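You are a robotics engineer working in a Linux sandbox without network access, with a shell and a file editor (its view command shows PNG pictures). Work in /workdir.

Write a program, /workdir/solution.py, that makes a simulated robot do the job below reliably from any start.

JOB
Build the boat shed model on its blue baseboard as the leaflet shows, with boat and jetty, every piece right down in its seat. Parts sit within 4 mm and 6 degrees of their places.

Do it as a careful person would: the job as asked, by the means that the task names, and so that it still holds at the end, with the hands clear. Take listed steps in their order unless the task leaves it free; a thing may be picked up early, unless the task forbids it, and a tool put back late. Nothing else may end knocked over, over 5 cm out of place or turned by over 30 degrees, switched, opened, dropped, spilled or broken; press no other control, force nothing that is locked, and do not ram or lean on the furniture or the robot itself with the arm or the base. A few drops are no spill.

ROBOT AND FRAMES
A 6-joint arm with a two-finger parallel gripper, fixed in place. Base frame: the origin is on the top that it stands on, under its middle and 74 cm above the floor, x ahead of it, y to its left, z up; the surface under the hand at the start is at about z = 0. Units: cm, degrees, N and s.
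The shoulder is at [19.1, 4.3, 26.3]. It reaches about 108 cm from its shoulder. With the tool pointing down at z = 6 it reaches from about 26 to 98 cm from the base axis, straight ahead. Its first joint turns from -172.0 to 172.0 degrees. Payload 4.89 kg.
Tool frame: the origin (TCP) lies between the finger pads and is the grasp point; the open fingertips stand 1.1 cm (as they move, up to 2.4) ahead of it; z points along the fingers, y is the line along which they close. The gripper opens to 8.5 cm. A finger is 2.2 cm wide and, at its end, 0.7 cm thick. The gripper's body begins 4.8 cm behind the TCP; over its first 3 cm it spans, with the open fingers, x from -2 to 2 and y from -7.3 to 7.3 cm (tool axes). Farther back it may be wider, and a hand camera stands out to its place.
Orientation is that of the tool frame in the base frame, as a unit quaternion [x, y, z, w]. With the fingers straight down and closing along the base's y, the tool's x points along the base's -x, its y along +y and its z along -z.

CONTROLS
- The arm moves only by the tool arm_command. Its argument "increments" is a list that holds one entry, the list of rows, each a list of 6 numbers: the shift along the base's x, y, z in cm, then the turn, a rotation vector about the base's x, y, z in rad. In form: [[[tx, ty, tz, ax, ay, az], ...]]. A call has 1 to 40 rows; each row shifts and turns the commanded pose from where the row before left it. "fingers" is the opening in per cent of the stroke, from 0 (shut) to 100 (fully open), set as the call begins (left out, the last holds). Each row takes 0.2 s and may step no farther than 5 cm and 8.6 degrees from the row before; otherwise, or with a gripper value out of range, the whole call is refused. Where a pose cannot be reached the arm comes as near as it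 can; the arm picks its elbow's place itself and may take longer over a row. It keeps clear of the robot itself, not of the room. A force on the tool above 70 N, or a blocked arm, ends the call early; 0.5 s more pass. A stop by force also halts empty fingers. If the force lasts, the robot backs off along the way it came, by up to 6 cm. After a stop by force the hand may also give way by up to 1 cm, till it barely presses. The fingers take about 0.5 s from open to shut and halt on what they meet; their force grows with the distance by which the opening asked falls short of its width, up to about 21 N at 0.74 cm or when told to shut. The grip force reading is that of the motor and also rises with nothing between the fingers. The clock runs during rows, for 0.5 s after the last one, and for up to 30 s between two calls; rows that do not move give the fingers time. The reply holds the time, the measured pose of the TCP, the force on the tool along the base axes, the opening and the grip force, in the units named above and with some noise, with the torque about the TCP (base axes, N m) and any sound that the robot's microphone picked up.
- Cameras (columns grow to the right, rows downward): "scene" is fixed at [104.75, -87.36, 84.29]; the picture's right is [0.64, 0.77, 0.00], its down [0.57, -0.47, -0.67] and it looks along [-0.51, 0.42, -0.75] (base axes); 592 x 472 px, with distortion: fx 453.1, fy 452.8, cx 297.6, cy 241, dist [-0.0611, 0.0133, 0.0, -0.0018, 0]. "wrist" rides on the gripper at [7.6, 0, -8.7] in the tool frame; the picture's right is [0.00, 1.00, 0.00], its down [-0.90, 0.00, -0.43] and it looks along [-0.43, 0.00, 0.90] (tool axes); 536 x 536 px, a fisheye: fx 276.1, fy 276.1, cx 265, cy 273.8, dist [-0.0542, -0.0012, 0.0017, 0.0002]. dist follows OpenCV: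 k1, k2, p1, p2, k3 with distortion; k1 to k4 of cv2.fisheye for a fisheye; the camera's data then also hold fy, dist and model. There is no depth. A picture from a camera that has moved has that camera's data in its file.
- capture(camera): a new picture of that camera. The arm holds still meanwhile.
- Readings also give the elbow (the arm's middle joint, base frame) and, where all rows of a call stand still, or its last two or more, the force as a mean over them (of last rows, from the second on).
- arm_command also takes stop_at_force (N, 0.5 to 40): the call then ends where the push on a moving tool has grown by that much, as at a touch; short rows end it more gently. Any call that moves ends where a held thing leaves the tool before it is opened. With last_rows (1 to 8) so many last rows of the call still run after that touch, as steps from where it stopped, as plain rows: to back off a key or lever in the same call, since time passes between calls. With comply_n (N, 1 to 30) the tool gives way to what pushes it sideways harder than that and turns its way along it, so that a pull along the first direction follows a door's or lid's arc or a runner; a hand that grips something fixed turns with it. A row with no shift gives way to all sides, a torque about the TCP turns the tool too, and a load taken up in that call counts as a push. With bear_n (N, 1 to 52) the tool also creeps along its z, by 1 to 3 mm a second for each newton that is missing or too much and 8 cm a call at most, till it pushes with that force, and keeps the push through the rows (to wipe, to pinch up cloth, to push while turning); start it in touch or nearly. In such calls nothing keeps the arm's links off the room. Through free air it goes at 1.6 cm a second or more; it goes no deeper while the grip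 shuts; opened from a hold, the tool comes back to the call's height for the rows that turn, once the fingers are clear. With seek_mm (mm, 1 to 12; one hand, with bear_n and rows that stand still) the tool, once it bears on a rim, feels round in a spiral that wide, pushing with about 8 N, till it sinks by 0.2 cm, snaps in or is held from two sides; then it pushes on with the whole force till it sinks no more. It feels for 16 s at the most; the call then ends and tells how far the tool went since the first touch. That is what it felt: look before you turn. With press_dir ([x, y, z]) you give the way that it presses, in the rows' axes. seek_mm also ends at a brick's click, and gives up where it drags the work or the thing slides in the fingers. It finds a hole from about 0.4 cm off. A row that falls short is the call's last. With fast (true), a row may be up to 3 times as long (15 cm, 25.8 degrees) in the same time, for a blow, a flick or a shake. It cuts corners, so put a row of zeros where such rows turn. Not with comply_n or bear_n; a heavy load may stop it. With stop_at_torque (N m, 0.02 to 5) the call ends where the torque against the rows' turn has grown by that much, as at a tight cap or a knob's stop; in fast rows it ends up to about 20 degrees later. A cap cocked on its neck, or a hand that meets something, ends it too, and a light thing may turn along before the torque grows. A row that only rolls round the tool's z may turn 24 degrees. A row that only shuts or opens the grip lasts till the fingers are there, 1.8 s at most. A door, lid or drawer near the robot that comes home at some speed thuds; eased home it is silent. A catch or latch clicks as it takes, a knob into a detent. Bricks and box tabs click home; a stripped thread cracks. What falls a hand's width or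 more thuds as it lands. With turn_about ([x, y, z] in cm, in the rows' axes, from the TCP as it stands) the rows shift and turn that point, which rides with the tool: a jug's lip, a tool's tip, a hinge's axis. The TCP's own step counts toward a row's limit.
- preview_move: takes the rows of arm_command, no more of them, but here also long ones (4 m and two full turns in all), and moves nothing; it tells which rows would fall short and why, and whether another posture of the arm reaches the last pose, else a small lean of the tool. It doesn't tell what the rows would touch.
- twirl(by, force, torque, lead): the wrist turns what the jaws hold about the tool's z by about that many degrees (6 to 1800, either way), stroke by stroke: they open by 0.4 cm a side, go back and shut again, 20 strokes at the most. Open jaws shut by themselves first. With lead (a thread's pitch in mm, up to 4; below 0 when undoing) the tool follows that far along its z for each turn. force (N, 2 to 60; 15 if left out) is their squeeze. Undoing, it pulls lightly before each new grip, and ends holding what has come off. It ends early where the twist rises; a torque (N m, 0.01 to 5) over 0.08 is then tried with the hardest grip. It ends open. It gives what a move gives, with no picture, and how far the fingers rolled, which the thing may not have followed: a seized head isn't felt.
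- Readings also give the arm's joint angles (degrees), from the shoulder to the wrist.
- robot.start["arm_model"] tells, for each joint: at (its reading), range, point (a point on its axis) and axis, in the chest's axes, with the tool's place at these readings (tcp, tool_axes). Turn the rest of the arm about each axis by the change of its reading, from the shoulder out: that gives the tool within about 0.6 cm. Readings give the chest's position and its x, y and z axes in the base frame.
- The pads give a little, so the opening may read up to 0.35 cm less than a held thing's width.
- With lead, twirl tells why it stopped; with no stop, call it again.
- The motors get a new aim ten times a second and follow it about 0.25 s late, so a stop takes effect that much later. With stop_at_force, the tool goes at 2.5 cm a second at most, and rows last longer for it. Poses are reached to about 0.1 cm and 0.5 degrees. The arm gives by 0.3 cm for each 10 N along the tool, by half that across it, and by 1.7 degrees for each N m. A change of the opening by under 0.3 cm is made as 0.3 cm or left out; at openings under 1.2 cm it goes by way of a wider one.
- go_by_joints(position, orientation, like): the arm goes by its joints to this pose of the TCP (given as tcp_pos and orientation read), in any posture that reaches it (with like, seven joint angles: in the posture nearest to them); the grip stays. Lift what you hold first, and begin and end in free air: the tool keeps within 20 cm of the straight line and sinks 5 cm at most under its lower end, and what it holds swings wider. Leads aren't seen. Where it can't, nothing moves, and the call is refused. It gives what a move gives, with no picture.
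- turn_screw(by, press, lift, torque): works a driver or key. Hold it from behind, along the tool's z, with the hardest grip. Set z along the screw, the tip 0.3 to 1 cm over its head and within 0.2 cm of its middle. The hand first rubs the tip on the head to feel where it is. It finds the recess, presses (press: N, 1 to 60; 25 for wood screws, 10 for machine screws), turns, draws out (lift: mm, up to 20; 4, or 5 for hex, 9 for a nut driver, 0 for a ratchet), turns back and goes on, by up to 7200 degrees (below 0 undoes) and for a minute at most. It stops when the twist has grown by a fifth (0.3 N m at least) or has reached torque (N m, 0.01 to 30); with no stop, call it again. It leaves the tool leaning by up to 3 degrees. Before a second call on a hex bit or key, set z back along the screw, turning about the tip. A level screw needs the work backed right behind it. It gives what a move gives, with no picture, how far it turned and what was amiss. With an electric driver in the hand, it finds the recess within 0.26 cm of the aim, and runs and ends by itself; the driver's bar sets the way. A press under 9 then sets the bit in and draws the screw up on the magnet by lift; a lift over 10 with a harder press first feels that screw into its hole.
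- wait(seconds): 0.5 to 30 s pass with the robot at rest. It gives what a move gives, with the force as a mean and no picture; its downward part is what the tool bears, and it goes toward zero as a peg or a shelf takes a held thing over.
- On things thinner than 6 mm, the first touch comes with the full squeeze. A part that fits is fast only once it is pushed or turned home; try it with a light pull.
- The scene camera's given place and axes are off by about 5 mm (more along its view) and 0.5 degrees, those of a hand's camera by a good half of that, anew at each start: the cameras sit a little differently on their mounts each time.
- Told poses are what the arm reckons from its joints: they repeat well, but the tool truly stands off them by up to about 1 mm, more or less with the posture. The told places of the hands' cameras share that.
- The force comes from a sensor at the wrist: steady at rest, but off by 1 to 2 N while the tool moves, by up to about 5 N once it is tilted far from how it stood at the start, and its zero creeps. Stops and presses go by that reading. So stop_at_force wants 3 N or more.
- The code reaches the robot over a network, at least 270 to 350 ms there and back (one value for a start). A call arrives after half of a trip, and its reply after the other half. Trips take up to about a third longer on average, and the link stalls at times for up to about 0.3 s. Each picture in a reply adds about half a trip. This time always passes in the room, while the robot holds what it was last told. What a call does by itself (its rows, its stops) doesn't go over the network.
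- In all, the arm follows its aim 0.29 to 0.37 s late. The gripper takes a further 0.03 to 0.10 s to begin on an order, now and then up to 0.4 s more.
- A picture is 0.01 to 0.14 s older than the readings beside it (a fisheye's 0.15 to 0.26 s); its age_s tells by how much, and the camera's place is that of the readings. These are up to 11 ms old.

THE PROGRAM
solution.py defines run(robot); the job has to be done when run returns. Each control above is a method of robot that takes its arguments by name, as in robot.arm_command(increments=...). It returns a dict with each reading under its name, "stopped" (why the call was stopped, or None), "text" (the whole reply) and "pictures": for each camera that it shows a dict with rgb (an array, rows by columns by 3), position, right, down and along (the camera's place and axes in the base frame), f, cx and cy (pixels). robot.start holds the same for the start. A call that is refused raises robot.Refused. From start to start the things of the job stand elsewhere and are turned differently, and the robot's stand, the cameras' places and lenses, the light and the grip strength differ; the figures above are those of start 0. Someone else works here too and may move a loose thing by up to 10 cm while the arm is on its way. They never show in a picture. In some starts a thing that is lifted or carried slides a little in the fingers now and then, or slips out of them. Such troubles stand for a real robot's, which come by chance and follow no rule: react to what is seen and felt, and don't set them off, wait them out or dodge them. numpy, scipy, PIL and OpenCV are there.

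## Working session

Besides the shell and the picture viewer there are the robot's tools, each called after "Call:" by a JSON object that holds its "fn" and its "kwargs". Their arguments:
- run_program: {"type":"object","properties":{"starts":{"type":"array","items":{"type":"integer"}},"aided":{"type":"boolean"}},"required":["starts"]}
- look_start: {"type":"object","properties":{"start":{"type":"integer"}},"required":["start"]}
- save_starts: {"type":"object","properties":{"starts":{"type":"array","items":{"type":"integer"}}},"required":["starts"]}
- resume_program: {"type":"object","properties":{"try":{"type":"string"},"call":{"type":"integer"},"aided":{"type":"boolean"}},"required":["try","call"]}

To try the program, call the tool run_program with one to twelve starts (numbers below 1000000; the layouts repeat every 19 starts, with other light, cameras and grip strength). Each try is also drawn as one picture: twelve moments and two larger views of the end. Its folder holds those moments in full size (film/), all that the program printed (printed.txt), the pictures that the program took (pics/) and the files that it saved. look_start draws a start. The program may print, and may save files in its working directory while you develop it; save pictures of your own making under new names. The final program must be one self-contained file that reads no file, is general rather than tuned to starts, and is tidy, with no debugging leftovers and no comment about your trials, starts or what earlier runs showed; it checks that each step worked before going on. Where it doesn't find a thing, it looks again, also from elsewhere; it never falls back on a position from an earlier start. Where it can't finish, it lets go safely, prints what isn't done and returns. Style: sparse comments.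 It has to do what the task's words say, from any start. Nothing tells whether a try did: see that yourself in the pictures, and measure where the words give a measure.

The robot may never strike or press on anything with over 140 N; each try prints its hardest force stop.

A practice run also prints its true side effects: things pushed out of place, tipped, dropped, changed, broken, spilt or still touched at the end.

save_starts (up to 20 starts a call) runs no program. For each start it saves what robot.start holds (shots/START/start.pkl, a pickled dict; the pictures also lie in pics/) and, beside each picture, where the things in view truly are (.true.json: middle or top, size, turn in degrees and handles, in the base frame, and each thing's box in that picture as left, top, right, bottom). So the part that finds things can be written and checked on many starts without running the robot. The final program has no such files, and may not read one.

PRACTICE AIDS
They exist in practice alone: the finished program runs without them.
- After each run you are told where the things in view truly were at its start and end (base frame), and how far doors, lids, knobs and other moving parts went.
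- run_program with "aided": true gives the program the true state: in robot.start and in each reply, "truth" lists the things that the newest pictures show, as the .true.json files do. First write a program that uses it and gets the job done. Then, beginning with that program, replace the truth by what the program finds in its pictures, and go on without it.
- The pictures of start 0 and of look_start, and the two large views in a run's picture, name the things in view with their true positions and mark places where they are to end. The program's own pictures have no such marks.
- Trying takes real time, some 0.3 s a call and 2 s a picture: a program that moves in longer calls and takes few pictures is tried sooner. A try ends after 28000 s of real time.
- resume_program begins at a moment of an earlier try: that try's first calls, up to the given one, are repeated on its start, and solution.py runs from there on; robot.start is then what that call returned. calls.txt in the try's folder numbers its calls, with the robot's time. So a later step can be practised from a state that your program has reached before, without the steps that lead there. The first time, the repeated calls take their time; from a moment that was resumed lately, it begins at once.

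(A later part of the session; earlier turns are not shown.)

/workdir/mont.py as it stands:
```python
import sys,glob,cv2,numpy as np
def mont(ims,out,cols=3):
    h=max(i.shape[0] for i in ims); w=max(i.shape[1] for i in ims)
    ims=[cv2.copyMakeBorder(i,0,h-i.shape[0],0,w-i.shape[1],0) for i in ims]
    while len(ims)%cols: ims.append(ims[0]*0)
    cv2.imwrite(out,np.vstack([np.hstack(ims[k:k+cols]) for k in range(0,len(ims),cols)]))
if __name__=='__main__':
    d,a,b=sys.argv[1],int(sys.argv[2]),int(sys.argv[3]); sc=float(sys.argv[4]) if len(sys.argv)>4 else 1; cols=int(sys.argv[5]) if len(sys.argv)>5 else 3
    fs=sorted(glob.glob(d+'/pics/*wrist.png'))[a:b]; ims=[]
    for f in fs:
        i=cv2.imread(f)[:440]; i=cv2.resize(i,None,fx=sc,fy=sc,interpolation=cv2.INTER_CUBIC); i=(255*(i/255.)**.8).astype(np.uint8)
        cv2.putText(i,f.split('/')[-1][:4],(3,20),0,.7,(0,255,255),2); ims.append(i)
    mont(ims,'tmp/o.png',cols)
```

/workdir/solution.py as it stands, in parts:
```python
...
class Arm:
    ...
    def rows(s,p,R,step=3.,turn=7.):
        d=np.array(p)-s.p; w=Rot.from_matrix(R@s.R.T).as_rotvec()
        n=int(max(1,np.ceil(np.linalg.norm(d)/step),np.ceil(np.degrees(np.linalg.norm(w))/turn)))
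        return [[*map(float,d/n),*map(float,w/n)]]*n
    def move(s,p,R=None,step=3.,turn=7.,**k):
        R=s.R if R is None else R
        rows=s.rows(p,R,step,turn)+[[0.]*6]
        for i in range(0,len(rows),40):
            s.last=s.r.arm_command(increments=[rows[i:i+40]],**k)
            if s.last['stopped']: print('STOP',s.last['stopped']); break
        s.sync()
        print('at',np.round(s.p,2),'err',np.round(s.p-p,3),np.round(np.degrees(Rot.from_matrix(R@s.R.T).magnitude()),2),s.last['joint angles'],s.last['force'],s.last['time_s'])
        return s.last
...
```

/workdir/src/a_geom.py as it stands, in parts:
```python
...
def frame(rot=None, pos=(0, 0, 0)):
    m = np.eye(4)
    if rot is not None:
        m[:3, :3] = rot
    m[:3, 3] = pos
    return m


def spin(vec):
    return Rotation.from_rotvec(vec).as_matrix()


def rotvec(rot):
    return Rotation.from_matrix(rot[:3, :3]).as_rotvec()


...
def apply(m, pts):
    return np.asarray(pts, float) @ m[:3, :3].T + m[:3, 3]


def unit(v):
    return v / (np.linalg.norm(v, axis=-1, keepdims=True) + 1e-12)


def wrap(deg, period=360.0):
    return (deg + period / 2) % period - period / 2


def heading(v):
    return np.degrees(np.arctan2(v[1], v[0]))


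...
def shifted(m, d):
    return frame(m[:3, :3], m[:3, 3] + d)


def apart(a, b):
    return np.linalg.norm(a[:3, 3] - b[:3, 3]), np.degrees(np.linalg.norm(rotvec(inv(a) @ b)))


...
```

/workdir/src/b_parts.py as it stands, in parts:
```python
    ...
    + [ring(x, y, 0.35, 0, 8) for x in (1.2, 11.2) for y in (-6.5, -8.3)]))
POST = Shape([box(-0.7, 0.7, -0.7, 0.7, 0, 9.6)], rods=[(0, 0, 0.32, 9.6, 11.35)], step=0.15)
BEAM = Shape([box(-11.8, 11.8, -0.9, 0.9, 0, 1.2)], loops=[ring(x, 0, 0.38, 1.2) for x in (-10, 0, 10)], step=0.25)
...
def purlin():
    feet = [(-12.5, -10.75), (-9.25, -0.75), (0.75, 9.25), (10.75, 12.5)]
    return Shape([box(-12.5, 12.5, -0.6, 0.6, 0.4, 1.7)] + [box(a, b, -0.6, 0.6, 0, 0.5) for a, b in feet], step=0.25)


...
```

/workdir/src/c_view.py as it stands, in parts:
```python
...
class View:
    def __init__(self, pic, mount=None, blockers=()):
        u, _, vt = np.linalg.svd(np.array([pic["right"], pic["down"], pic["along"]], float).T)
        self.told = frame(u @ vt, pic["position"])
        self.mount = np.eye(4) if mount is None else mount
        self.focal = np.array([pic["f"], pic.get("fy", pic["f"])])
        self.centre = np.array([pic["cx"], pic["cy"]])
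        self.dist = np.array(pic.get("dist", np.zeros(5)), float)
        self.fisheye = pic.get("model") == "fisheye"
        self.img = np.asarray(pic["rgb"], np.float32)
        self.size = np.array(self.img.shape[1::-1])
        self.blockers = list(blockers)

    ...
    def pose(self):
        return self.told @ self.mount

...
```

View /workdir/tmp/o.png

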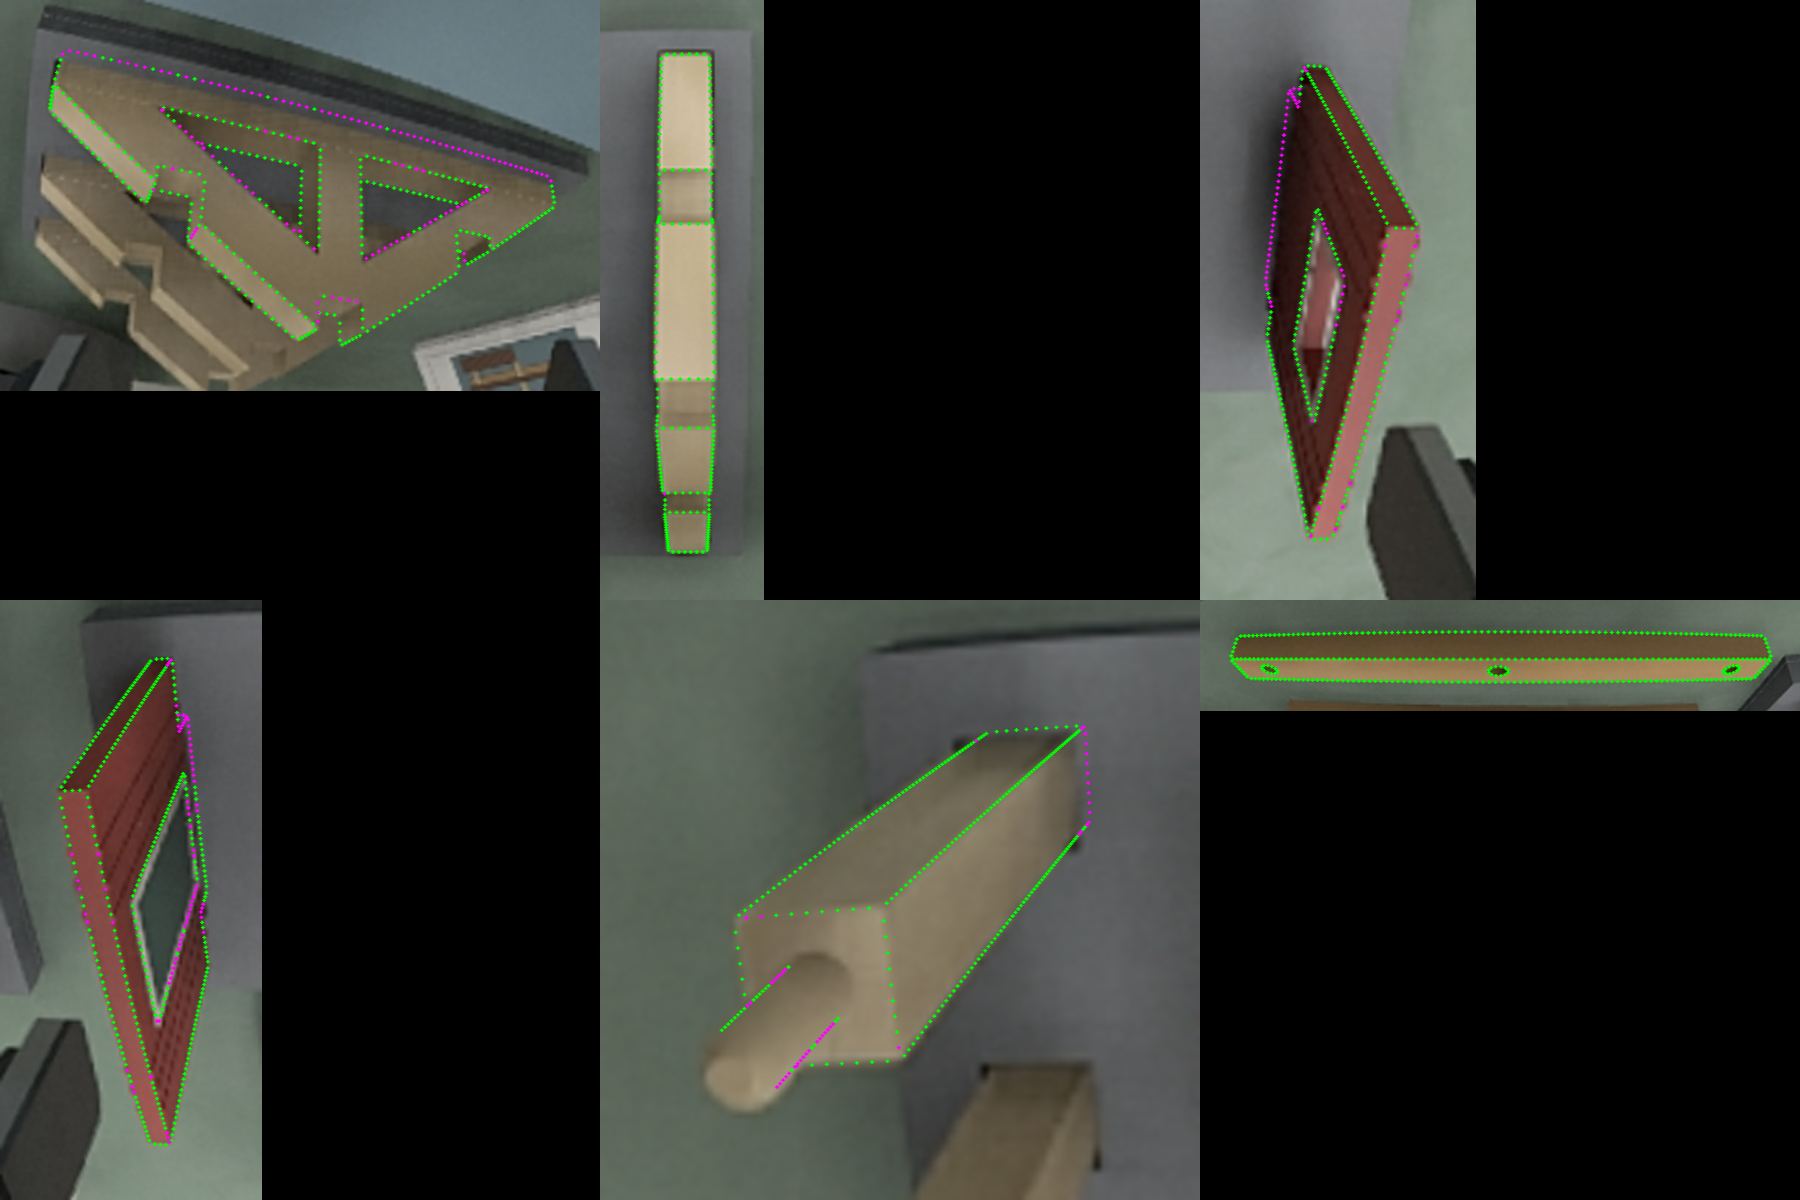

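```bash
cd /workdir; sed -i 's/0.4, 1.7)\] + \[box/0.4, 1.9)] + [box/; s/(0, 0, 0.32, 9.6, 11.35)/(0, 0, 0.34, 9.6, 11.3)/' src/b_parts.py
cat > src/d_arm.py <<'E'


# ---------------------------------------------------------------- the arm

def upright(pos, yaw):
    """Tool pose with the fingers straight down and the camera's side toward the given heading."""
    return frame(spin(EZ * np.radians(yaw)) @ np.diag([1.0, -1.0, -1.0]), pos)


def pitched(pose, deg):
    """Turns the tool about its closing line; a positive angle lays the wrist over to the camera's side."""
    return pose @ frame(spin(-EY * np.radians(deg)))


class Arm:
    def __init__(self, robot):
        self.robot = robot
        self.mount = np.eye(4)
        model = robot.start["arm_model"]
        pts, side = np.array(model["point"]), np.array(model["axis"][1])
        flat = pts - np.outer(pts @ side, side)
        self.shoulder = pts[0] + robot.start["chest position"]
        self.links = np.linalg.norm(flat[3] - flat[1]), np.linalg.norm(flat[4] - flat[3])
        self.sideways = (pts[5] - pts[0]) @ side
        self.wrist = (pts[6] - pts[5]) @ np.array(model["axis"][5])
        self.length = (np.array(model["tcp"]) - pts[5]) @ np.array(model["axis"][6])
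        self.read(robot.start)

    def read(self, reply):
        self.last = reply
        self.pose = frame(Rotation.from_quat(reply["orientation"]).as_matrix(), reply["tcp_pos"])
        self.gap = reply["finger_gap"]
        self.force = np.array(reply["force"], float)
        return reply

    def posture(self, pose):
        """First joint, elbow bend and last joint for a tool pose; the bend is 0 when out of reach."""
        z = pose[:3, 2]
        w = pose[:3, 3] - self.length * z - self.shoulder
        first = np.arctan2(w[1], w[0]) - np.arcsin(min(1.0, self.sideways / np.hypot(*w[:2])))
        side = np.array([-np.sin(first), np.cos(first), 0])
        out = unit(np.cross(z, side))
        d = np.linalg.norm(w - self.wrist * out - self.sideways * side)
        a, b = self.links
        bend = np.arccos(np.clip((d * d - a * a - b * b) / (2 * a * b), -1, 1))
        last = np.arctan2(np.cross(-out, pose[:3, 0]) @ z, -out @ pose[:3, 0])
        return np.degrees([first, bend, last])

    def reaches(self, pose, bend=14.0):
        _, elbow, last = self.posture(pose)
        return bend < elbow < 162 and abs(last) < 168

    def _split(self, pose):
        """The tool's lean as a rotation vector, and its heading unwrapped for the last joint."""
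        axis = np.cross(-EZ, pose[:3, 2])
        lean = unit(axis) * np.arctan2(np.linalg.norm(axis), -pose[2, 2])
        first, _, last = self.posture(pose)
        about = first + 180 - last
        return lean, about + wrap(heading(spin(-lean) @ pose[:3, 0]) - about)

    def path(self, start, goals, speed, turn=7.0):
        poses = [start]
        for goal in goals:
            here = poses[-1]
            (lean0, yaw0), (lean1, yaw1) = self._split(here), self._split(goal)
            swing = np.hypot(yaw1 - yaw0, np.degrees(np.linalg.norm(lean1 - lean0))) * 1.1
            n = int(max(1, np.ceil(apart(here, goal)[0] / speed), np.ceil(swing / turn)))
            for s in np.arange(1, n + 1) / n:
                rot = spin(lean0 + s * (lean1 - lean0)) @ upright((0, 0, 0), yaw0 + s * (yaw1 - yaw0))[:3, :3]
                poses.append(frame(rot, here[:3, 3] + s * (goal[:3, 3] - here[:3, 3])))
        return [np.r_[b[:3, 3] - a[:3, 3], rotvec(b @ inv(a))].tolist() for a, b in zip(poses, poses[1:])]

    def command(self, rows, gap=None, **options):
        if gap is not None:
            options["fingers"] = float(np.clip(gap / 8.5 * 100, 0, 100))
        for k in range(0, len(rows), 40):
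            if self.read(self.robot.arm_command(increments=[rows[k:k + 40]], **options))["stopped"]:
                break
        return self.last["stopped"]

    def go(self, *goals, speed=4.0, rest=1, **options):
        return self.command(self.path(self.pose, goals, speed) + [[0.0] * 6] * rest, **options)

    def grip(self, gap):
        self.command([[0.0] * 6] * 3, gap=gap)

    def look(self, camera="wrist"):
        reply = self.read(self.robot.capture(camera=camera))
        return View(reply["pictures"][camera], self.mount if camera == "wrist" else None)
E
cat > build.sh <<'E'
#!/bin/bash
cd /workdir; cat src/*.py $@ > solution.py; python3 -m py_compile solution.py
E
chmod +x build.sh; mkdir -p exp; cat > exp/e1.py <<'E'

np.set_printoptions(precision=3,suppress=True,linewidth=160)
def run(robot):
    a=Arm(robot); T=at(yaw=135)
    def P(u,v,z): return apply(T,[u,v,z])
    def rep(n,g=None):
        l=a.last
        print(n,'t',l['time_s'],'err',None if g is None else np.r_[a.pose[:3,3]-g[:3,3],np.degrees(rotvec(a.pose@inv(g)))],'F',l['force'],l['ft_torque'],'gap',a.gap,l['grasp_force'],l['stopped'])
    g=upright([35,-48,20],135); a.go(g); rep('go',g); print(a.posture(a.pose),a.last['joint angles'])
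    for k in range(2): a.command([[0.]*6]*2); rep('zero',g)
    for s in (1,1,1,1,-1,-1,-1,-1): a.command([[.03*s,0,0,0,0,0]]); rep('x%d'%s,g)
    for s in (1,1,1,-1,-1,-1): a.command([[0,0,0,.003*s,0,0]]); rep('rx%d'%s,g)
    for k in range(5): a.go(g); rep('corr',g)
    for gap in (6,4,3,2,1.2,0):
        a.grip(gap); rep('gap%g'%gap); a.look()
    cam=robot.start['pictures']['scene']; print(cam['position'],cam['along'])
    show=np.array(cam['position'])+np.array(cam['along'])*20
    def showit(ahead):
        home=a.pose.copy(); like=a.last['joint angles']
        for el,roll in ((0,90),(50,90)):
            h=unit((show-a.shoulder)*[1,1,0]); z=h*np.cos(np.radians(el))+EZ*np.sin(np.radians(el)); x=np.cross(EZ,h); R=np.c_[x,np.cross(z,x),z]
            try:
                a.read(robot.go_by_joints(position=list(show-z*ahead),orientation=list(Rotation.from_matrix(R).as_quat())))
                rep('show'); print(a.last['joint angles']); a.look('scene')
            except robot.Refused as e: print('refused',e)
        a.read(robot.go_by_joints(position=list(home[:3,3]),orientation=list(Rotation.from_matrix(home[:3,:3]).as_quat()),like=like))
    for name,p,yaw,gap,ahead in [('post',P(-80.8,15.85,8.6),135,3.0,7),('wall',P(-85.5,2.45,8.0),135,2.5,5),('truss',P(-38.5,10.93,6.0),45,3.0,4)]:
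        g=upright(p,yaw); up=shifted(g,[0,0,16])
        a.go(up,gap=gap); a.go(shifted(g,[0,0,6])); a.go(shifted(g,[0,0,6])); rep(name+' above',shifted(g,[0,0,6])); a.look()
        a.go(g,speed=1.5,stop_at_force=6); rep('down',g); a.go(g); rep('down',g); a.look(); a.grip(0); rep('shut',g); a.look()
        a.go(shifted(g,[0,0,3]),speed=1); rep('lift',shifted(g,[0,0,3])); a.go(up); a.look()
        a.go(upright([35,-45,35],yaw)); a.look()
        showit(ahead); a.go(up); a.go(shifted(g,[0,0,2.5])); a.go(shifted(g,[0,0,2.5])); a.look()
        a.go(shifted(g,[0,0,-.1]),speed=.5,stop_at_force=5); rep('back',g); print(a.last['text']); a.grip(gap); a.go(up)
E
./build.sh exp/e1.py
```

```text
(no output)
```

Call:
{"fn": "run_program", "kwargs": {"starts": [10]}}

```text
start 10: the program crashed; ended at 33 s after 24 calls; force stops 0; side effects: none; picture: runs/004_start10/film.png
truly, at the start (base frame, cm): boat shed baseboard middle [35.2, -48.4, 1.9], turned 133.0 degrees; model post middle [52.6, -75.0, 6.2], turned 135.0 degrees; model post middle [49.2, -71.7, 6.2], turned 135.0 degrees; model post middle [45.9, -68.4, 6.2], turned 135.0 degrees; model post middle [56.0, -71.6, 6.2], turned 135.0 degrees; model post middle [52.6, -68.3, 6.2], turned 135.0 degrees; model post middle [49.3, -65.0, 6.2], turned 135.0 degrees; model window wall middle [65.8, -55.1, 4.7], turned 135.0 degrees; model window wall middle [62.2, -58.7, 4.7], turned 135.0 degrees; model door wall middle [58.7, -62.2, 4.7], turned 135.0 degrees; model rowing boat middle [61.2, -84.2, 1.2], turned -170.0 degrees; model jetty middle [71.7, -69.7, 1.9], turned 136.0 degrees; model wall beam middle [54.7, -37.6, 0.6], turned 128.0 degrees; model wall beam middle [48.9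, -41.5, 0.6], turned 128.0 degrees; model roof truss middle [19.5, -35.0, 3.8], turned 135.0 degrees; model roof truss middle [15.6, -31.1, 3.8], turned 135.0 degrees
truly, at the end (base frame, cm): boat shed baseboard middle [35.2, -48.4, 1.9], turned 133.0 degrees; model post middle [52.6, -75.0, 6.2], turned 135.0 degrees; model post middle [49.2, -71.7, 6.2], turned 135.0 degrees; model post middle [45.9, -68.4, 6.2], turned 135.0 degrees; model post middle [56.0, -71.6, 6.2], turned 135.0 degrees; model post middle [52.6, -68.3, 6.2], turned 135.0 degrees; model post middle [49.3, -65.0, 6.2], turned 135.0 degrees; model window wall middle [65.8, -55.1, 4.7], turned 135.0 degrees; model window wall middle [62.2, -58.7, 4.7], turned 135.0 degrees; model door wall middle [58.7, -62.2, 4.7], turned 135.0 degrees; model rowing boat middle [61.2, -84.2, 1.2], turned -170.0 degrees; model jetty middle [71.7, -69.7, 1.9], turned 136.0 degrees; model wall beam middle [54.7, -37.6, 0.6], turned 128.0 degrees; model wall beam middle [48.9, -41.5, 0.6], turned 128.0 degrees; model roof truss middle [19.5, -35.0, 3.8], turned 135.0 degrees; model roof truss middle [15.6, -31.1, 3.8], turned 135.0 degrees
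.044  0.106  0.184] F [-0.4, 0.8, 0.0] [-0.12, -0.04, -0.01] gap 8.51 0.0 None
x-1 t 13.6 err [ 0.05  -0.06  -0.02   0.044  0.106  0.184] F [-0.5, 1.0, -0.2] [-0.15, -0.06, 0.0] gap 8.51 0.1 None
x-1 t 14.8 err [-0.04  -0.01  -0.02   0.044  0.106  0.184] F [-0.1, 0.8, -0.2] [-0.12, -0.02, 0.0] gap 8.51 0.1 None
x-1 t 16.0 err [-0.04  -0.01  -0.03   0.044  0.106  0.184] F [-0.2, 0.5, 0.0] [-0.08, -0.02, 0.0] gap 8.51 0.1 None
rx1 t 17.2 err [-0.04  -0.01  -0.03   0.044  0.106  0.184] F [-0.2, 0.8, 0.1] [-0.12, -0.01, -0.01] gap 8.51 0.1 None
rx1 t 18.4 err [-0.04  -0.01  -0.03   0.044  0.106  0.184] F [-0.3, 0.5, 0.0] [-0.07, -0.03, 0.0] gap 8.51 0.0 None
rx1 t 19.6 err [-0.05  -0.01  -0.03   0.617 -0.008  0.227] F [0.4, 0.7, 0.1] [-0.12, 0.07, -0.01] gap 8.51 0.0 None
rx-1 t 20.8 err [-0.04  -0.02  -0.03   0.573 -0.113  0.227] F [0.7, 0.8, 0.1] [-0.11, 0.11, -0.01] gap 8.51 0.0 None
rx-1 t 22.0 err [-0.04  -0.02  -0.02   0.044  0.106  0.227] F [-0.1, 1.0, -0.4] [-0.14, -0.01, -0.01] gap 8.51 0.0 None
rx-1 t 23.2 err [-0.04  -0.01  -0.03   0.044  0.106  0.227] F [-0.2, 1.2, -0.4] [-0.18, -0.01, -0.01] gap 8.51 0.1 None
corr t 24.6 err [-0.04  -0.02  -0.03   0.044  0.106 -0.284] F [-0.4, 0.6, 0.4] [-0.09, -0.05, 0.0] gap 8.51 0.0 None
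corr t 26.0 err [ 0.02   0.03  -0.05   0.018 -0.256 -0.028] F [-0.2, 0.7, 0.0] [-0.11, -0.04, -0.01] gap 8.51 0.1 None
corr t 27.4 err [ 0.04   0.02   0.07   0.018 -0.256 -0.028] F [-0.3, 0.7, 0.1] [-0.11, -0.04, -0.02] gap 8.51 0.1 None
corr t 28.8 err [-0.06  -0.04  -0.02  -0.336  0.387 -0.028] F [0.0, 0.8, -0.1] [-0.12, 0.0, 0.01] gap 8.51 0.1 None
corr t 30.2 err [ 0.04  -0.02  -0.02   0.194  0.168 -0.028] F [-0.8, 0.2, 0.3] [-0.04, -0.11, 0.01] gap 8.51 0.1 None
gap6 t 32.0 err None F [-1.1, 0.2, -0.2] [-0.04, -0.16, 0.0] gap 6.02 0.1 None
Traceback (most recent call last):
  File "solution.py", line 506, in run
    a.grip(gap); rep('gap%g'%gap); a.look()
                                   ~~~~~~^^
  File "solution.py", line 490, in look
    reply = self.read(self.robot.capture(camera=camera))
  File "solution.py", line 433, in read
    self.pose = frame(Rotation.from_quat(reply["orientation"]).as_matrix(), reply["tcp_pos"])
                                         ~~~~~^^^^^^^^^^^^^^^
KeyError: 'orientation'
```

```bash
cd /workdir; head -24 runs/004_start10/printed.txt | cut -c1-110
```

```text
go t 3.5 err [-0.06  -0.03  -0.02   0.15   0.062  0.184] F [-0.6, 0.7, -0.4] [-0.1, -0.08, -0.01] gap 8.51 0.1
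[-72.751  70.013 -27.935] [-72.7, 17.2, 0.0, 108.2, 125.2, 90.0, -27.9]
zero t 4.9 err [-0.06  -0.04  -0.02   0.044  0.106  0.184] F [-0.5, 0.8, -0.3] [-0.12, -0.06, 0.0] gap 8.51 0.
zero t 6.3 err [-0.06  -0.04  -0.02   0.044  0.106  0.184] F [-0.5, 1.0, -0.2] [-0.16, -0.08, 0.0] gap 8.51 0.
x1 t 7.5 err [-0.06  -0.04  -0.02   0.044  0.106  0.184] F [-0.6, 0.6, -0.4] [-0.1, -0.07, 0.0] gap 8.51 0.1 N
x1 t 8.7 err [-0.06  -0.04  -0.02   0.044  0.106  0.184] F [-0.6, 1.1, -0.2] [-0.16, -0.08, -0.01] gap 8.51 0.
x1 t 9.9 err [ 0.05  -0.06  -0.03   0.044  0.106  0.184] F [-0.6, 0.8, 0.2] [-0.13, -0.08, -0.01] gap 8.51 0.1
x1 t 11.1 err [ 0.05  -0.06  -0.02   0.044  0.106  0.184] F [-0.4, 0.6, 0.4] [-0.08, -0.05, -0.01] gap 8.51 0.
x-1 t 12.4 err [ 0.05  -0.06  -0.02   0.044  0.106  0.184] F [-0.4, 0.8, 0.0] [-0.12, -0.04, -0.01] gap 8.51 0
x-1 t 13.6 err [ 0.05  -0.06  -0.02   0.044  0.106  0.184] F [-0.5, 1.0, -0.2] [-0.15, -0.06, 0.0] gap 8.51 0.
x-1 t 14.8 err [-0.04  -0.01  -0.02   0.044  0.106  0.184] F [-0.1, 0.8, -0.2] [-0.12, -0.02, 0.0] gap 8.51 0.
x-1 t 16.0 err [-0.04  -0.01  -0.03   0.044  0.106  0.184] F [-0.2, 0.5, 0.0] [-0.08, -0.02, 0.0] gap 8.51 0.1
rx1 t 17.2 err [-0.04  -0.01  -0.03   0.044  0.106  0.184] F [-0.2, 0.8, 0.1] [-0.12, -0.01, -0.01] gap 8.51 0
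rx1 t 18.4 err [-0.04  -0.01  -0.03   0.044  0.106  0.184] F [-0.3, 0.5, 0.0] [-0.07, -0.03, 0.0] gap 8.51 0.0
rx1 t 19.6 err [-0.05  -0.01  -0.03   0.617 -0.008  0.227] F [0.4, 0.7, 0.1] [-0.12, 0.07, -0.01] gap 8.51 0.0
rx-1 t 20.8 err [-0.04  -0.02  -0.03   0.573 -0.113  0.227] F [0.7, 0.8, 0.1] [-0.11, 0.11, -0.01] gap 8.51 0.
rx-1 t 22.0 err [-0.04  -0.02  -0.02   0.044  0.106  0.227] F [-0.1, 1.0, -0.4] [-0.14, -0.01, -0.01] gap 8.51
rx-1 t 23.2 err [-0.04  -0.01  -0.03   0.044  0.106  0.227] F [-0.2, 1.2, -0.4] [-0.18, -0.01, -0.01] gap 8.51
corr t 24.6 err [-0.04  -0.02  -0.03   0.044  0.106 -0.284] F [-0.4, 0.6, 0.4] [-0.09, -0.05, 0.0] gap 8.51 0.
corr t 26.0 err [ 0.02   0.03  -0.05   0.018 -0.256 -0.028] F [-0.2, 0.7, 0.0] [-0.11, -0.04, -0.01] gap 8.51 
corr t 27.4 err [ 0.04   0.02   0.07   0.018 -0.256 -0.028] F [-0.3, 0.7, 0.1] [-0.11, -0.04, -0.02] gap 8.51 
corr t 28.8 err [-0.06  -0.04  -0.02  -0.336  0.387 -0.028] F [0.0, 0.8, -0.1] [-0.12, 0.0, 0.01] gap 8.51 0.1
corr t 30.2 err [ 0.04  -0.02  -0.02   0.194  0.168 -0.028] F [-0.8, 0.2, 0.3] [-0.04, -0.11, 0.01] gap 8.51 0
gap6 t 32.0 err None F [-1.1, 0.2, -0.2] [-0.04, -0.16, 0.0] gap 6.02 0.1 None
```

```bash
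cd /workdir; python3 - <<'E'
s=open('src/d_arm.py').read()
s=s.replace("reply = self.read(self.robot.capture(camera=camera))","reply = self.robot.capture(camera=camera)")
open('src/d_arm.py','w').write(s)
s=open('exp/e1.py').read()
a=s.index("    for k in range(2): a.command"); b=s.index("    for gap in (6")
s=s[:a]+'''    for ax,d in ((0,.025),(2,.025),(3,.002),(5,.002)):
        c=np.zeros(6)
        for s in [1]*12+[-1]*12:
            r=np.zeros(6); r[ax]=s*d; c+=r; a.command([r.tolist()])
            print('sw',ax,'%.3f'%(c[ax]*(57.3 if ax>2 else 1)),np.r_[a.pose[:3,3]-g[:3,3],np.degrees(rotvec(a.pose@inv(g)))].round(2),a.last['joint angles'])
'''+s[b:]
s+="    print('.'*1500)\n"
open('exp/e1.py','w').write(s)
E
./build.sh exp/e1.py
```

```text
(no output)
```

Call:
{"fn": "run_program", "kwargs": {"starts": [10], "aided": true}}

```text
start 10: the program ran to its end; ended at 254 s after 183 calls; force stops 0; side effects: none; picture: runs/005_start10/film.png
truly, at the start (base frame, cm): boat shed baseboard middle [35.2, -48.4, 1.9], turned 133.0 degrees; model post middle [52.6, -75.0, 6.2], turned 135.0 degrees; model post middle [49.2, -71.7, 6.2], turned 135.0 degrees; model post middle [45.9, -68.4, 6.2], turned 135.0 degrees; model post middle [56.0, -71.6, 6.2], turned 135.0 degrees; model post middle [52.6, -68.3, 6.2], turned 135.0 degrees; model post middle [49.3, -65.0, 6.2], turned 135.0 degrees; model window wall middle [65.8, -55.1, 4.7], turned 135.0 degrees; model window wall middle [62.2, -58.7, 4.7], turned 135.0 degrees; model door wall middle [58.7, -62.2, 4.7], turned 135.0 degrees; model rowing boat middle [61.2, -84.2, 1.2], turned -170.0 degrees; model jetty middle [71.7, -69.7, 1.9], turned 136.0 degrees; model wall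 beam middle [54.7, -37.6, 0.6], turned 128.0 degrees; model wall beam middle [48.9, -41.5, 0.6], turned 128.0 degrees; model roof truss middle [19.5, -35.0, 3.8], turned 135.0 degrees; model roof truss middle [15.6, -31.1, 3.8], turned 135.0 degrees
truly, at the end (base frame, cm): boat shed baseboard middle [35.2, -48.4, 1.9], turned 133.0 degrees; model post middle [52.6, -75.0, 6.2], turned 135.0 degrees; model post middle [49.2, -71.7, 6.2], turned 135.0 degrees; model post middle [45.9, -68.4, 6.2], turned 135.0 degrees; model post middle [56.0, -71.6, 6.2], turned 135.0 degrees; model post middle [52.6, -68.3, 6.2], turned 135.0 degrees; model post middle [49.3, -65.0, 6.2], turned 135.0 degrees; model window wall middle [65.8, -55.1, 4.7], turned 135.0 degrees; model window wall middle [62.2, -58.7, 4.7], turned 135.0 degrees; model door wall middle [58.8, -62.3, 4.7], turned 135.0 degrees; model rowing boat middle [61.2, -84.2, 1.2], turned -170.0 degrees; model jetty middle [71.7, -69.7, 1.9], turned 136.0 degrees; model wall beam middle [54.7, -37.6, 0.6], turned 128.0 degrees; model wall beam middle [48.9, -41.5, 0.6], turned 128.0 degrees; model roof truss middle [19.4, -35.0, 3.8], turned 135.0 degrees; model roof truss middle [15.6, -31.1, 3.8], turned 135.0 degrees
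ow t 237.7 err None F [-1.8, 0.6, -0.4] [-0.07, 0.01, -0.2] gap 1.41 45.3 None
[-71.6, -28.6, 0.0, 92.1, 153.8, 47.4, 90.0]
refused it found no way there; nothing moved
back t 249.5 err [ 0.005 -0.008  0.     0.     0.     0.028] F [-0.9, -0.4, -0.4] [0.02, -0.13, 0.0] gap 1.41 44.5 stopped in row 7: the force on the tool changed by as much as was asked; the commanded pose now lies on the row's line, as far along as the tool got
time_s: 249.5
tcp_pos: [19.5, -34.96, 6.0]
orientation: [0.924, 0.383, 0.0, 0.0]
force: [-0.9, -0.4, -0.4]
ft_torque: [0.02, -0.13, 0.0]
finger_gap: 1.41
grasp_force: 44.5
joint angles: [-89.9, 16.2, 0.0, 144.2, 160.4, 90.0, 45.1]
elbow: [6.71, -11.8, 67.11]
joints allow a turn about the tool's z of: [130.0, -220.0]
chest position: [-0.0, 0.01, 26.3]
chest axes: [[1.0, 0.0, 0.0], [0.0, 1.0, 0.0], [0.0, 0.0, 1.0]]
stopped in row 7: the force on the tool changed by as much as was asked; the commanded pose now lies on the row's line, as far along as the tool got
.........................................................................................................................................................................................................................................................................................................................................................................................................................................................................................................................................................................................................................................................................................................................................................................................................................................................................................................................................................................................................................................................................................................................................................................................................................................................................................................................................................................................................................................................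...................................................................................................
```

```bash
cd /workdir; grep '^sw' runs/005_start10/printed.txt | awk '{k=$0; sub(/^sw [0-9] [-0-9.]+/,"",k); print}' | sed 's/  */ /g; s/, 0.0,/,/; s/,//g' 
```

```text
sw 0 0.025 [-0.06 -0.04 -0.02 0.04 0.11 0.18] [-72.7 17.2 108.2 125.3 90.0 -27.9]
sw 0 0.050 [-0.06 -0.04 -0.02 0.04 0.11 0.18] [-72.7 17.2 108.2 125.3 90.0 -27.9]
sw 0 0.075 [-0.06 -0.04 -0.02 0.04 0.11 0.18] [-72.7 17.2 108.2 125.3 90.0 -27.9]
sw 0 0.100 [ 0.05 -0.05 -0.06 0.04 0.11 0.18] [-72.6 17.3 108.1 125.2 90.0 -27.8]
sw 0 0.125 [ 0.05 -0.05 -0.05 0.04 0.11 0.18] [-72.7 17.3 108.1 125.2 90.0 -27.8]
sw 0 0.150 [ 0.05 -0.05 -0.05 0.04 0.11 0.18] [-72.7 17.3 108.1 125.2 90.0 -27.8]
sw 0 0.175 [ 0.05 -0.05 -0.05 0.04 0.11 0.18] [-72.7 17.3 108.1 125.2 90.0 -27.8]
sw 0 0.200 [ 0.05 -0.05 -0.05 0.04 0.11 0.18] [-72.7 17.3 108.1 125.2 90.0 -27.8]
sw 0 0.225 [ 0.12 -0.02 -0.02 0.04 0.11 0.18] [-72.5 17.3 108.1 125.2 90.0 -27.7]
sw 0 0.250 [ 0.12 -0.02 -0.01 0.04 0.11 0.18] [-72.6 17.3 108.1 125.2 90.0 -27.7]
sw 0 0.275 [ 0.12 -0.02 -0.01 0.04 0.11 0.18] [-72.6 17.3 108.1 125.2 90.0 -27.7]
sw 0 0.300 [ 0.12 -0.02 -0.01 0.04 0.11 0.18] [-72.6 17.3 108.1 125.2 90.0 -27.7]
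sw 0 0.275 [ 0.12 -0.02 -0.01 0.04 0.11 0.18] [-72.6 17.3 108.1 125.2 90.0 -27.7]
sw 0 0.250 [ 0.12 -0.02 -0.01 0.04 0.11 0.18] [-72.6 17.3 108.1 125.2 90.0 -27.7]
sw 0 0.225 [ 0.12 -0.02 -0.01 0.04 0.11 0.18] [-72.6 17.3 108.1 125.2 90.0 -27.7]
sw 0 0.200 [ 0.12 -0.02 -0.01 0.04 0.11 0.18] [-72.6 17.3 108.1 125.2 90.0 -27.7]
sw 0 0.175 [ 0.12 -0.02 -0.01 0.04 0.11 0.18] [-72.6 17.3 108.1 125.2 90.0 -27.7]
sw 0 0.150 [ 0.12 -0.02 -0.01 0.04 0.11 0.18] [-72.6 17.3 108.1 125.2 90.0 -27.7]
sw 0 0.125 [ 0.03 -0.01 -0.04 0.04 0.11 0.18] [-72.6 17.2 108.2 125.3 90.0 -27.8]
sw 0 0.100 [ 0.03 -0.01 -0.04 0.04 0.11 0.18] [-72.6 17.2 108.2 125.3 90.0 -27.8]
sw 0 0.075 [ 0.03 -0.01 -0.04 0.04 0.11 0.18] [-72.6 17.2 108.2 125.3 90.0 -27.8]
sw 0 0.050 [ 0.03 -0.01 -0.04 0.04 0.11 0.18] [-72.6 17.2 108.2 125.3 90.0 -27.8]
sw 0 0.025 [ 0.03 -0.01 -0.04 0.04 0.11 0.18] [-72.6 17.2 108.2 125.3 90.0 -27.8]
sw 0 0.000 [-0.06 -0.03 -0.04 0.04 0.11 0.18] [-72.7 17.2 108.2 125.3 90.0 -27.9]
sw 2 0.025 [-0.05 -0.03 -0.05 0.04 0.11 0.18] [-72.7 17.2 108.2 125.3 90.0 -27.9]
sw 2 0.050 [-0.05 -0.03 -0.05 0.04 0.11 0.18] [-72.7 17.2 108.2 125.3 90.0 -27.9]
sw 2 0.075 [-0.05 -0.03 -0.05 0.04 0.11 0.18] [-72.7 17.2 108.2 125.3 90.0 -27.9]
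sw 2 0.100 [-0.05 -0.03 -0.05 0.04 0.11 0.18] [-72.7 17.2 108.2 125.3 90.0 -27.9]
sw 2 0.125 [-0.05 -0.04 0.05 0.04 0.11 0.18] [-72.7 17.1 108.1 125.1 90.0 -27.9]
sw 2 0.150 [-0.05 -0.04 0.05 0.04 0.11 0.18] [-72.7 17.1 108.1 125.1 90.0 -27.9]
sw 2 0.175 [-0.05 -0.04 0.05 0.04 0.11 0.18] [-72.7 17.1 108.1 125.1 90.0 -27.9]
sw 2 0.200 [-0.05 -0.04 0.05 0.04 0.11 0.18] [-72.7 17.1 108.1 125.1 90.0 -27.9]
sw 2 0.225 [-0.05 -0.04 0.05 0.04 0.11 0.18] [-72.7 17.1 108.1 125.1 90.0 -27.9]
sw 2 0.250 [-0.04 -0.05 0.17 0.04 0.11 0.18] [-72.7 17.0 108.1 125.0 90.0 -27.9]
sw 2 0.275 [-0.04 -0.05 0.17 0.04 0.11 0.18] [-72.7 17.0 108.1 125.0 90.0 -27.9]
sw 2 0.300 [-0.04 -0.05 0.17 0.04 0.11 0.18] [-72.7 17.0 108.1 125.0 90.0 -27.9]
sw 2 0.275 [-0.04 -0.05 0.17 0.04 0.11 0.18] [-72.7 17.0 108.1 125.0 90.0 -27.9]
sw 2 0.250 [-0.04 -0.05 0.17 0.04 0.11 0.18] [-72.7 17.0 108.1 125.0 90.0 -27.9]
sw 2 0.225 [-0.04 -0.05 0.17 0.04 0.11 0.18] [-72.7 17.0 108.1 125.0 90.0 -27.9]
sw 2 0.200 [-0.06 -0.04 0.07 0.04 0.11 0.18] [-72.7 17.1 108.1 125.1 90.0 -27.9]
sw 2 0.175 [-0.06 -0.03 0.07 0.04 0.11 0.18] [-72.7 17.1 108.1 125.1 90.0 -27.9]
sw 2 0.150 [-0.06 -0.03 0.07 0.04 0.11 0.18] [-72.7 17.1 108.1 125.1 90.0 -27.9]
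sw 2 0.125 [-0.06 -0.03 0.07 0.04 0.11 0.18] [-72.7 17.1 108.1 125.1 90.0 -27.9]
sw 2 0.100 [-0.06 -0.03 0.07 0.04 0.11 0.18] [-72.7 17.1 108.1 125.1 90.0 -27.9]
sw 2 0.075 [-0.04 -0.03 -0.03 0.04 0.11 0.18] [-72.7 17.2 108.2 125.3 90.0 -27.9]
sw 2 0.050 [-0.04 -0.03 -0.03 0.04 0.11 0.18] [-72.7 17.2 108.2 125.3 90.0 -27.9]
sw 2 0.025 [-0.04 -0.03 -0.03 0.04 0.11 0.18] [-72.7 17.2 108.2 125.3 90.0 -27.9]
sw 2 0.000 [-0.04 -0.03 -0.03 0.04 0.11 0.18] [-72.7 17.2 108.2 125.3 90.0 -27.9]
sw 3 0.115 [-0.04 -0.03 -0.03 0.04 0.11 0.18] [-72.7 17.2 108.2 125.3 90.0 -27.9]
sw 3 0.229 [-0.04 -0.03 -0.03 0.04 0.11 0.18] [-72.7 17.2 108.2 125.3 90.0 -27.9]
sw 3 0.344 [-0.04 -0.03 -0.03 0.04 0.11 0.18] [-72.7 17.2 108.2 125.3 90.0 -27.9]
sw 3 0.458 [-0.04 -0.03 -0.04 0.57 -0.11 0.23] [-72.9 17.3 107.9 124.7 89.8 -28.0]
sw 3 0.573 [-0.04 -0.04 -0.03 0.57 -0.11 0.23] [-72.9 17.3 107.9 124.7 89.7 -28.1]
sw 3 0.688 [-0.04 -0.04 -0.03 0.62 -0.01 0.23] [-72.9 17.3 107.9 124.7 89.7 -28.1]
sw 3 0.802 [-0.04 -0.04 -0.03 0.57 -0.11 0.23] [-72.9 17.3 107.9 124.7 89.7 -28.1]
sw 3 0.917 [-0.04 -0.04 -0.03 0.62 -0.01 0.23] [-72.9 17.3 107.9 124.7 89.7 -28.1]
sw 3 1.031 [-0.05 -0.04 -0.04 1.04 -0.18 0.23] [-73.0 17.4 107.6 124.1 89.5 -28.2]
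sw 3 1.146 [-0.05 -0.03 -0.05 1.04 -0.18 0.23] [-73.0 17.4 107.7 124.2 89.4 -28.2]
sw 3 1.261 [-0.05 -0.03 -0.05 1.04 -0.18 0.23] [-73.0 17.4 107.7 124.2 89.4 -28.2]
sw 3 1.375 [-0.05 -0.03 -0.05 1.04 -0.18 0.23] [-73.0 17.4 107.7 124.2 89.4 -28.2]
sw 3 1.261 [-0.05 -0.03 -0.05 1.04 -0.18 0.23] [-73.0 17.4 107.7 124.2 89.4 -28.2]
sw 3 1.146 [-0.05 -0.03 -0.05 1.04 -0.18 0.23] [-73.0 17.4 107.7 124.2 89.4 -28.2]
sw 3 1.031 [-0.05 -0.03 -0.05 1.04 -0.18 0.23] [-73.0 17.4 107.7 124.2 89.4 -28.2]
sw 3 0.917 [-0.05 -0.03 -0.05 1.04 -0.18 0.23] [-73.0 17.4 107.7 124.2 89.4 -28.2]
sw 3 0.802 [-0.04 -0.04 -0.04 0.57 -0.11 0.23] [-72.9 17.3 107.9 124.7 89.7 -28.1]
sw 3 0.688 [-0.05 -0.02 -0.05 0.57 -0.11 0.23] [-72.9 17.3 108.0 124.7 89.7 -28.0]
sw 3 0.573 [-0.05 -0.02 -0.05 0.57 -0.11 0.23] [-72.9 17.3 108.0 124.7 89.7 -28.0]
sw 3 0.458 [-0.05 -0.02 -0.05 0.57 -0.11 0.23] [-72.9 17.3 108.0 124.7 89.7 -28.0]
sw 3 0.344 [-0.05 -0.02 -0.05 0.57 -0.11 0.23] [-72.9 17.3 108.0 124.7 89.7 -28.0]
sw 3 0.229 [-0.04 -0.02 -0.05 0.04 0.11 0.23] [-72.7 17.2 108.2 125.3 90.0 -27.9]
sw 3 0.115 [-0.04 -0.02 -0.05 0.04 0.11 0.23] [-72.7 17.2 108.2 125.3 90.0 -27.9]
sw 3 0.000 [-0.04 -0.02 -0.05 0.04 0.11 0.23] [-72.7 17.2 108.2 125.3 90.0 -27.9]
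sw 5 0.115 [-0.04 -0.01 -0.05 0.04 0.11 0.23] [-72.7 17.2 108.2 125.3 90.0 -27.9]
sw 5 0.229 [-0.04 -0.02 -0.05 0.04 0.11 0.23] [-72.7 17.2 108.2 125.3 90.0 -27.9]
sw 5 0.344 [-0.04 -0.02 -0.05 0.04 0.11 0.23] [-72.7 17.2 108.2 125.3 90.0 -27.9]
sw 5 0.458 [-0.04 -0.01 -0.05 0.04 0.11 0.23] [-72.7 17.2 108.2 125.3 90.0 -27.9]
sw 5 0.573 [-0.04 -0.02 -0.05 0.04 0.11 0.69] [-72.7 17.2 108.2 125.3 90.0 -28.4]
sw 5 0.688 [-0.04 -0.02 -0.05 0.04 0.11 0.69] [-72.7 17.2 108.2 125.3 90.0 -28.4]
sw 5 0.802 [-0.04 -0.02 -0.05 0.04 0.11 0.69] [-72.7 17.2 108.2 125.3 90.0 -28.4]
sw 5 0.917 [-0.04 -0.02 -0.05 0.04 0.11 0.69] [-72.7 17.2 108.2 125.3 90.0 -28.4]
sw 5 1.031 [-0.04 -0.02 -0.05 0.04 0.11 0.69] [-72.7 17.2 108.2 125.3 90.0 -28.4]
sw 5 1.146 [-0.04 -0.02 -0.06 0.04 0.11 1.21] [-72.7 17.2 108.2 125.3 90.0 -28.9]
sw 5 1.261 [-0.04 -0.02 -0.05 0.04 0.11 1.21] [-72.7 17.2 108.2 125.3 90.0 -28.9]
sw 5 1.375 [-0.04 -0.02 -0.05 0.04 0.11 1.21] [-72.7 17.2 108.2 125.3 90.0 -28.9]
sw 5 1.261 [-0.04 -0.02 -0.06 0.04 0.11 1.21] [-72.7 17.2 108.2 125.3 90.0 -28.9]
sw 5 1.146 [-0.04 -0.02 -0.06 0.04 0.11 1.21] [-72.7 17.2 108.2 125.3 90.0 -28.9]
sw 5 1.031 [-0.04 -0.02 -0.05 0.04 0.11 1.21] [-72.7 17.2 108.2 125.3 90.0 -28.9]
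sw 5 0.917 [-0.04 -0.02 -0.06 0.04 0.11 0.69] [-72.7 17.2 108.2 125.3 90.0 -28.4]
sw 5 0.802 [-0.04 -0.02 -0.06 0.04 0.11 0.69] [-72.7 17.2 108.2 125.3 90.0 -28.4]
sw 5 0.688 [-0.04 -0.02 -0.06 0.04 0.11 0.69] [-72.7 17.2 108.2 125.3 90.0 -28.4]
sw 5 0.573 [-0.04 -0.02 -0.05 0.04 0.11 0.69] [-72.7 17.2 108.2 125.3 90.0 -28.4]
sw 5 0.458 [-0.04 -0.02 -0.06 0.04 0.11 0.69] [-72.7 17.2 108.2 125.3 90.0 -28.4]
sw 5 0.344 [-0.04 -0.02 -0.06 0.04 0.11 0.23] [-72.7 17.2 108.2 125.3 90.0 -27.9]
sw 5 0.229 [-0.04 -0.02 -0.06 0.04 0.11 0.23] [-72.7 17.2 108.2 125.3 90.0 -27.9]
sw 5 0.115 [-0.04 -0.02 -0.06 0.04 0.11 0.23] [-72.7 17.2 108.2 125.3 90.0 -27.9]
sw 5 0.000 [-0.04 -0.02 -0.06 0.04 0.11 0.23] [-72.7 17.2 108.2 125.3 90.0 -27.9]
```

```bash
cd /workdir; grep -E '^(post|wall|truss|down|shut|lift|back|show|refused|gap)' runs/005_start10/printed.txt | sed 's/  */ /g' | cut -c1-170; ls runs/005_start10/pics/*.png | xargs -n1 basename | tr '\n' ' '; python3 - <<'E'
from dev import *
fs=sorted(glob.glob('runs/005_start10/pics/*scene.png'))[1:]
mont([cv2.resize(cv2.imread(f)[60:420,110:480],None,fx=1.6,fy=1.6,interpolation=cv2.INTER_CUBIC) for f in fs],'tmp/o1.png',3)
E
```

```text
gap6 t 121.2 err None F [-0.2, -0.2, 0.5] [0.02, -0.03, -0.01] gap 6.02 0.1 None
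gap4 t 123.5 err None F [-0.4, -0.4, 0.3] [0.04, -0.05, -0.01] gap 4.0 0.1 None
gap3 t 125.7 err None F [-0.4, -0.4, 0.4] [0.04, -0.06, 0.0] gap 3.01 0.0 None
gap2 t 128.0 err None F [-0.2, -0.2, 0.3] [0.0, -0.02, 0.0] gap 1.98 0.1 None
gap1.2 t 130.4 err None F [-0.6, -0.2, -0.1] [0.0, -0.1, -0.01] gap 1.22 0.0 None
gap0 t 132.7 err None F [-0.4, -0.4, 0.2] [0.05, -0.06, -0.02] gap 0.0 33.9 None
post above t 138.8 err [ 0.003 0.012 -0.02 -0.405 -0.08 0.227] F [-0.1, 0.1, 0.3] [-0.01, 0.0, 0.0] gap 3.01 0.2 None
down t 142.9 err [ 0.013 0.042 0.03 0.387 0.336 -0.284] F [0.1, 0.0, 0.0] [-0.01, 0.01, 0.01] gap 3.01 0.0 None
down t 144.3 err [-0.017 -0.078 0.02 0.168 -0.194 -0.284] F [-0.5, 0.2, 0.4] [-0.04, -0.06, 0.0] gap 3.01 0.0 None
shut t 146.8 err [-0.017 -0.068 0.02 0.168 -0.193 0.227] F [-0.3, 0.3, 0.3] [-0.05, -0.03, 0.0] gap 1.41 45.0 None
lift t 149.1 err [-0.017 0.072 -0.03 -0.256 -0.018 -0.284] F [-0.3, 0.1, -0.8] [-0.02, -0.04, -0.02] gap 1.41 44.8 None
refused it found no way there; nothing moved
refused it found no way there; nothing moved
back t 165.6 err [ 0.003 -0.028 0.04 0.106 -0.044 -0.028] F [-0.2, 0.4, 3.7] [0.08, 0.03, -0.01] gap 1.41 45.7 None
wall above t 174.9 err [ 0.015 0.06 0.01 0.026 0.361 -0.028] F [-0.2, 0.2, 0.8] [-0.05, -0.03, 0.0] gap 2.5 0.0 None
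down t 178.9 err [ 0.065 -0.02 0.05 -0.106 0.044 -0.028] F [-1.1, 0.4, 0.5] [-0.07, -0.15, 0.0] gap 2.5 0.1 None
down t 180.3 err [-0.045 0.04 -0.04 -0.106 0.044 -0.028] F [-0.7, 0.8, 0.3] [-0.12, -0.09, 0.02] gap 2.5 0.2 None
shut t 183.0 err [-0.035 0.04 -0.04 -0.106 0.044 0.483] F [-1.0, 0.2, 0.5] [-0.03, -0.12, 0.0] gap 0.61 43.6 None
lift t 185.5 err [ 0.045 -0.01 -0.06 -0.044 -0.106 -0.028] F [-0.4, 0.3, -1.0] [-0.07, -0.06, -0.02] gap 0.61 43.0 None
show t 194.7 err None F [-1.0, 0.4, -1.4] [-0.16, -0.13, -0.23] gap 0.61 42.9 None
refused it found no way there; nothing moved
back t 208.1 err [ 0.025 -0.02 -0.04 -0.15 -0.062 -0.028] F [-0.3, -0.3, 1.3] [0.05, 0.03, 0.01] gap 0.61 43.6 None
truss above t 219.6 err [-0.005 -0.038 0.01 -0.194 0.168 0.028] F [-0.4, 0.3, 0.3] [-0.06, -0.05, 0.0] gap 3.01 0.2 None
down t 223.7 err [-0.035 0.062 -0.03 0.132 -0.318 0.028] F [-0.5, -0.2, 0.4] [0.02, -0.07, 0.0] gap 3.01 0.0 None
down t 225.1 err [-0.025 0.062 -0.03 0.132 -0.318 0.028] F [-0.4, 0.3, 0.2] [-0.05, -0.06, -0.01] gap 3.01 0.1 None
shut t 227.4 err [-0.015 -0.018 -0.01 0.256 -0.018 0.028] F [-1.1, 0.0, 0.1] [0.01, -0.17, 0.0] gap 1.41 44.0 None
lift t 229.9 err [-0.005 0.032 0. 0.212 0.088 0.028] F [-0.5, -0.3, -1.0] [0.04, -0.07, -0.02] gap 1.41 44.7 None
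show t 237.7 err None F [-1.8, 0.6, -0.4] [-0.07, 0.01, -0.2] gap 1.41 45.3 None
refused it found no way there; nothing moved
back t 249.5 err [ 0.005 -0.008 0. 0. 0. 0.028] F [-0.9, -0.4, -0.4] [0.02, -0.13, 0.0] gap 1.41 44.5 stopped in row 7: the force on the tool changed by as much as was as
000_scene.png 000_wrist.png 119_wrist.png 121_wrist.png 124_wrist.png 126_wrist.png 128_wrist.png 131_wrist.png 135_wrist.png 139_wrist.png 141_wrist.png 145_wrist.png 147_wrist.png 155_wrist.png 163_wrist.png 167_wrist.png 169_wrist.png 172_wrist.png 175_wrist.png 177_scene.png 183_wrist.png 192_wrist.png 195_wrist.png 197_wrist.png 201_wrist.png 203_wrist.png 205_scene.png 211_wrist.png 
```

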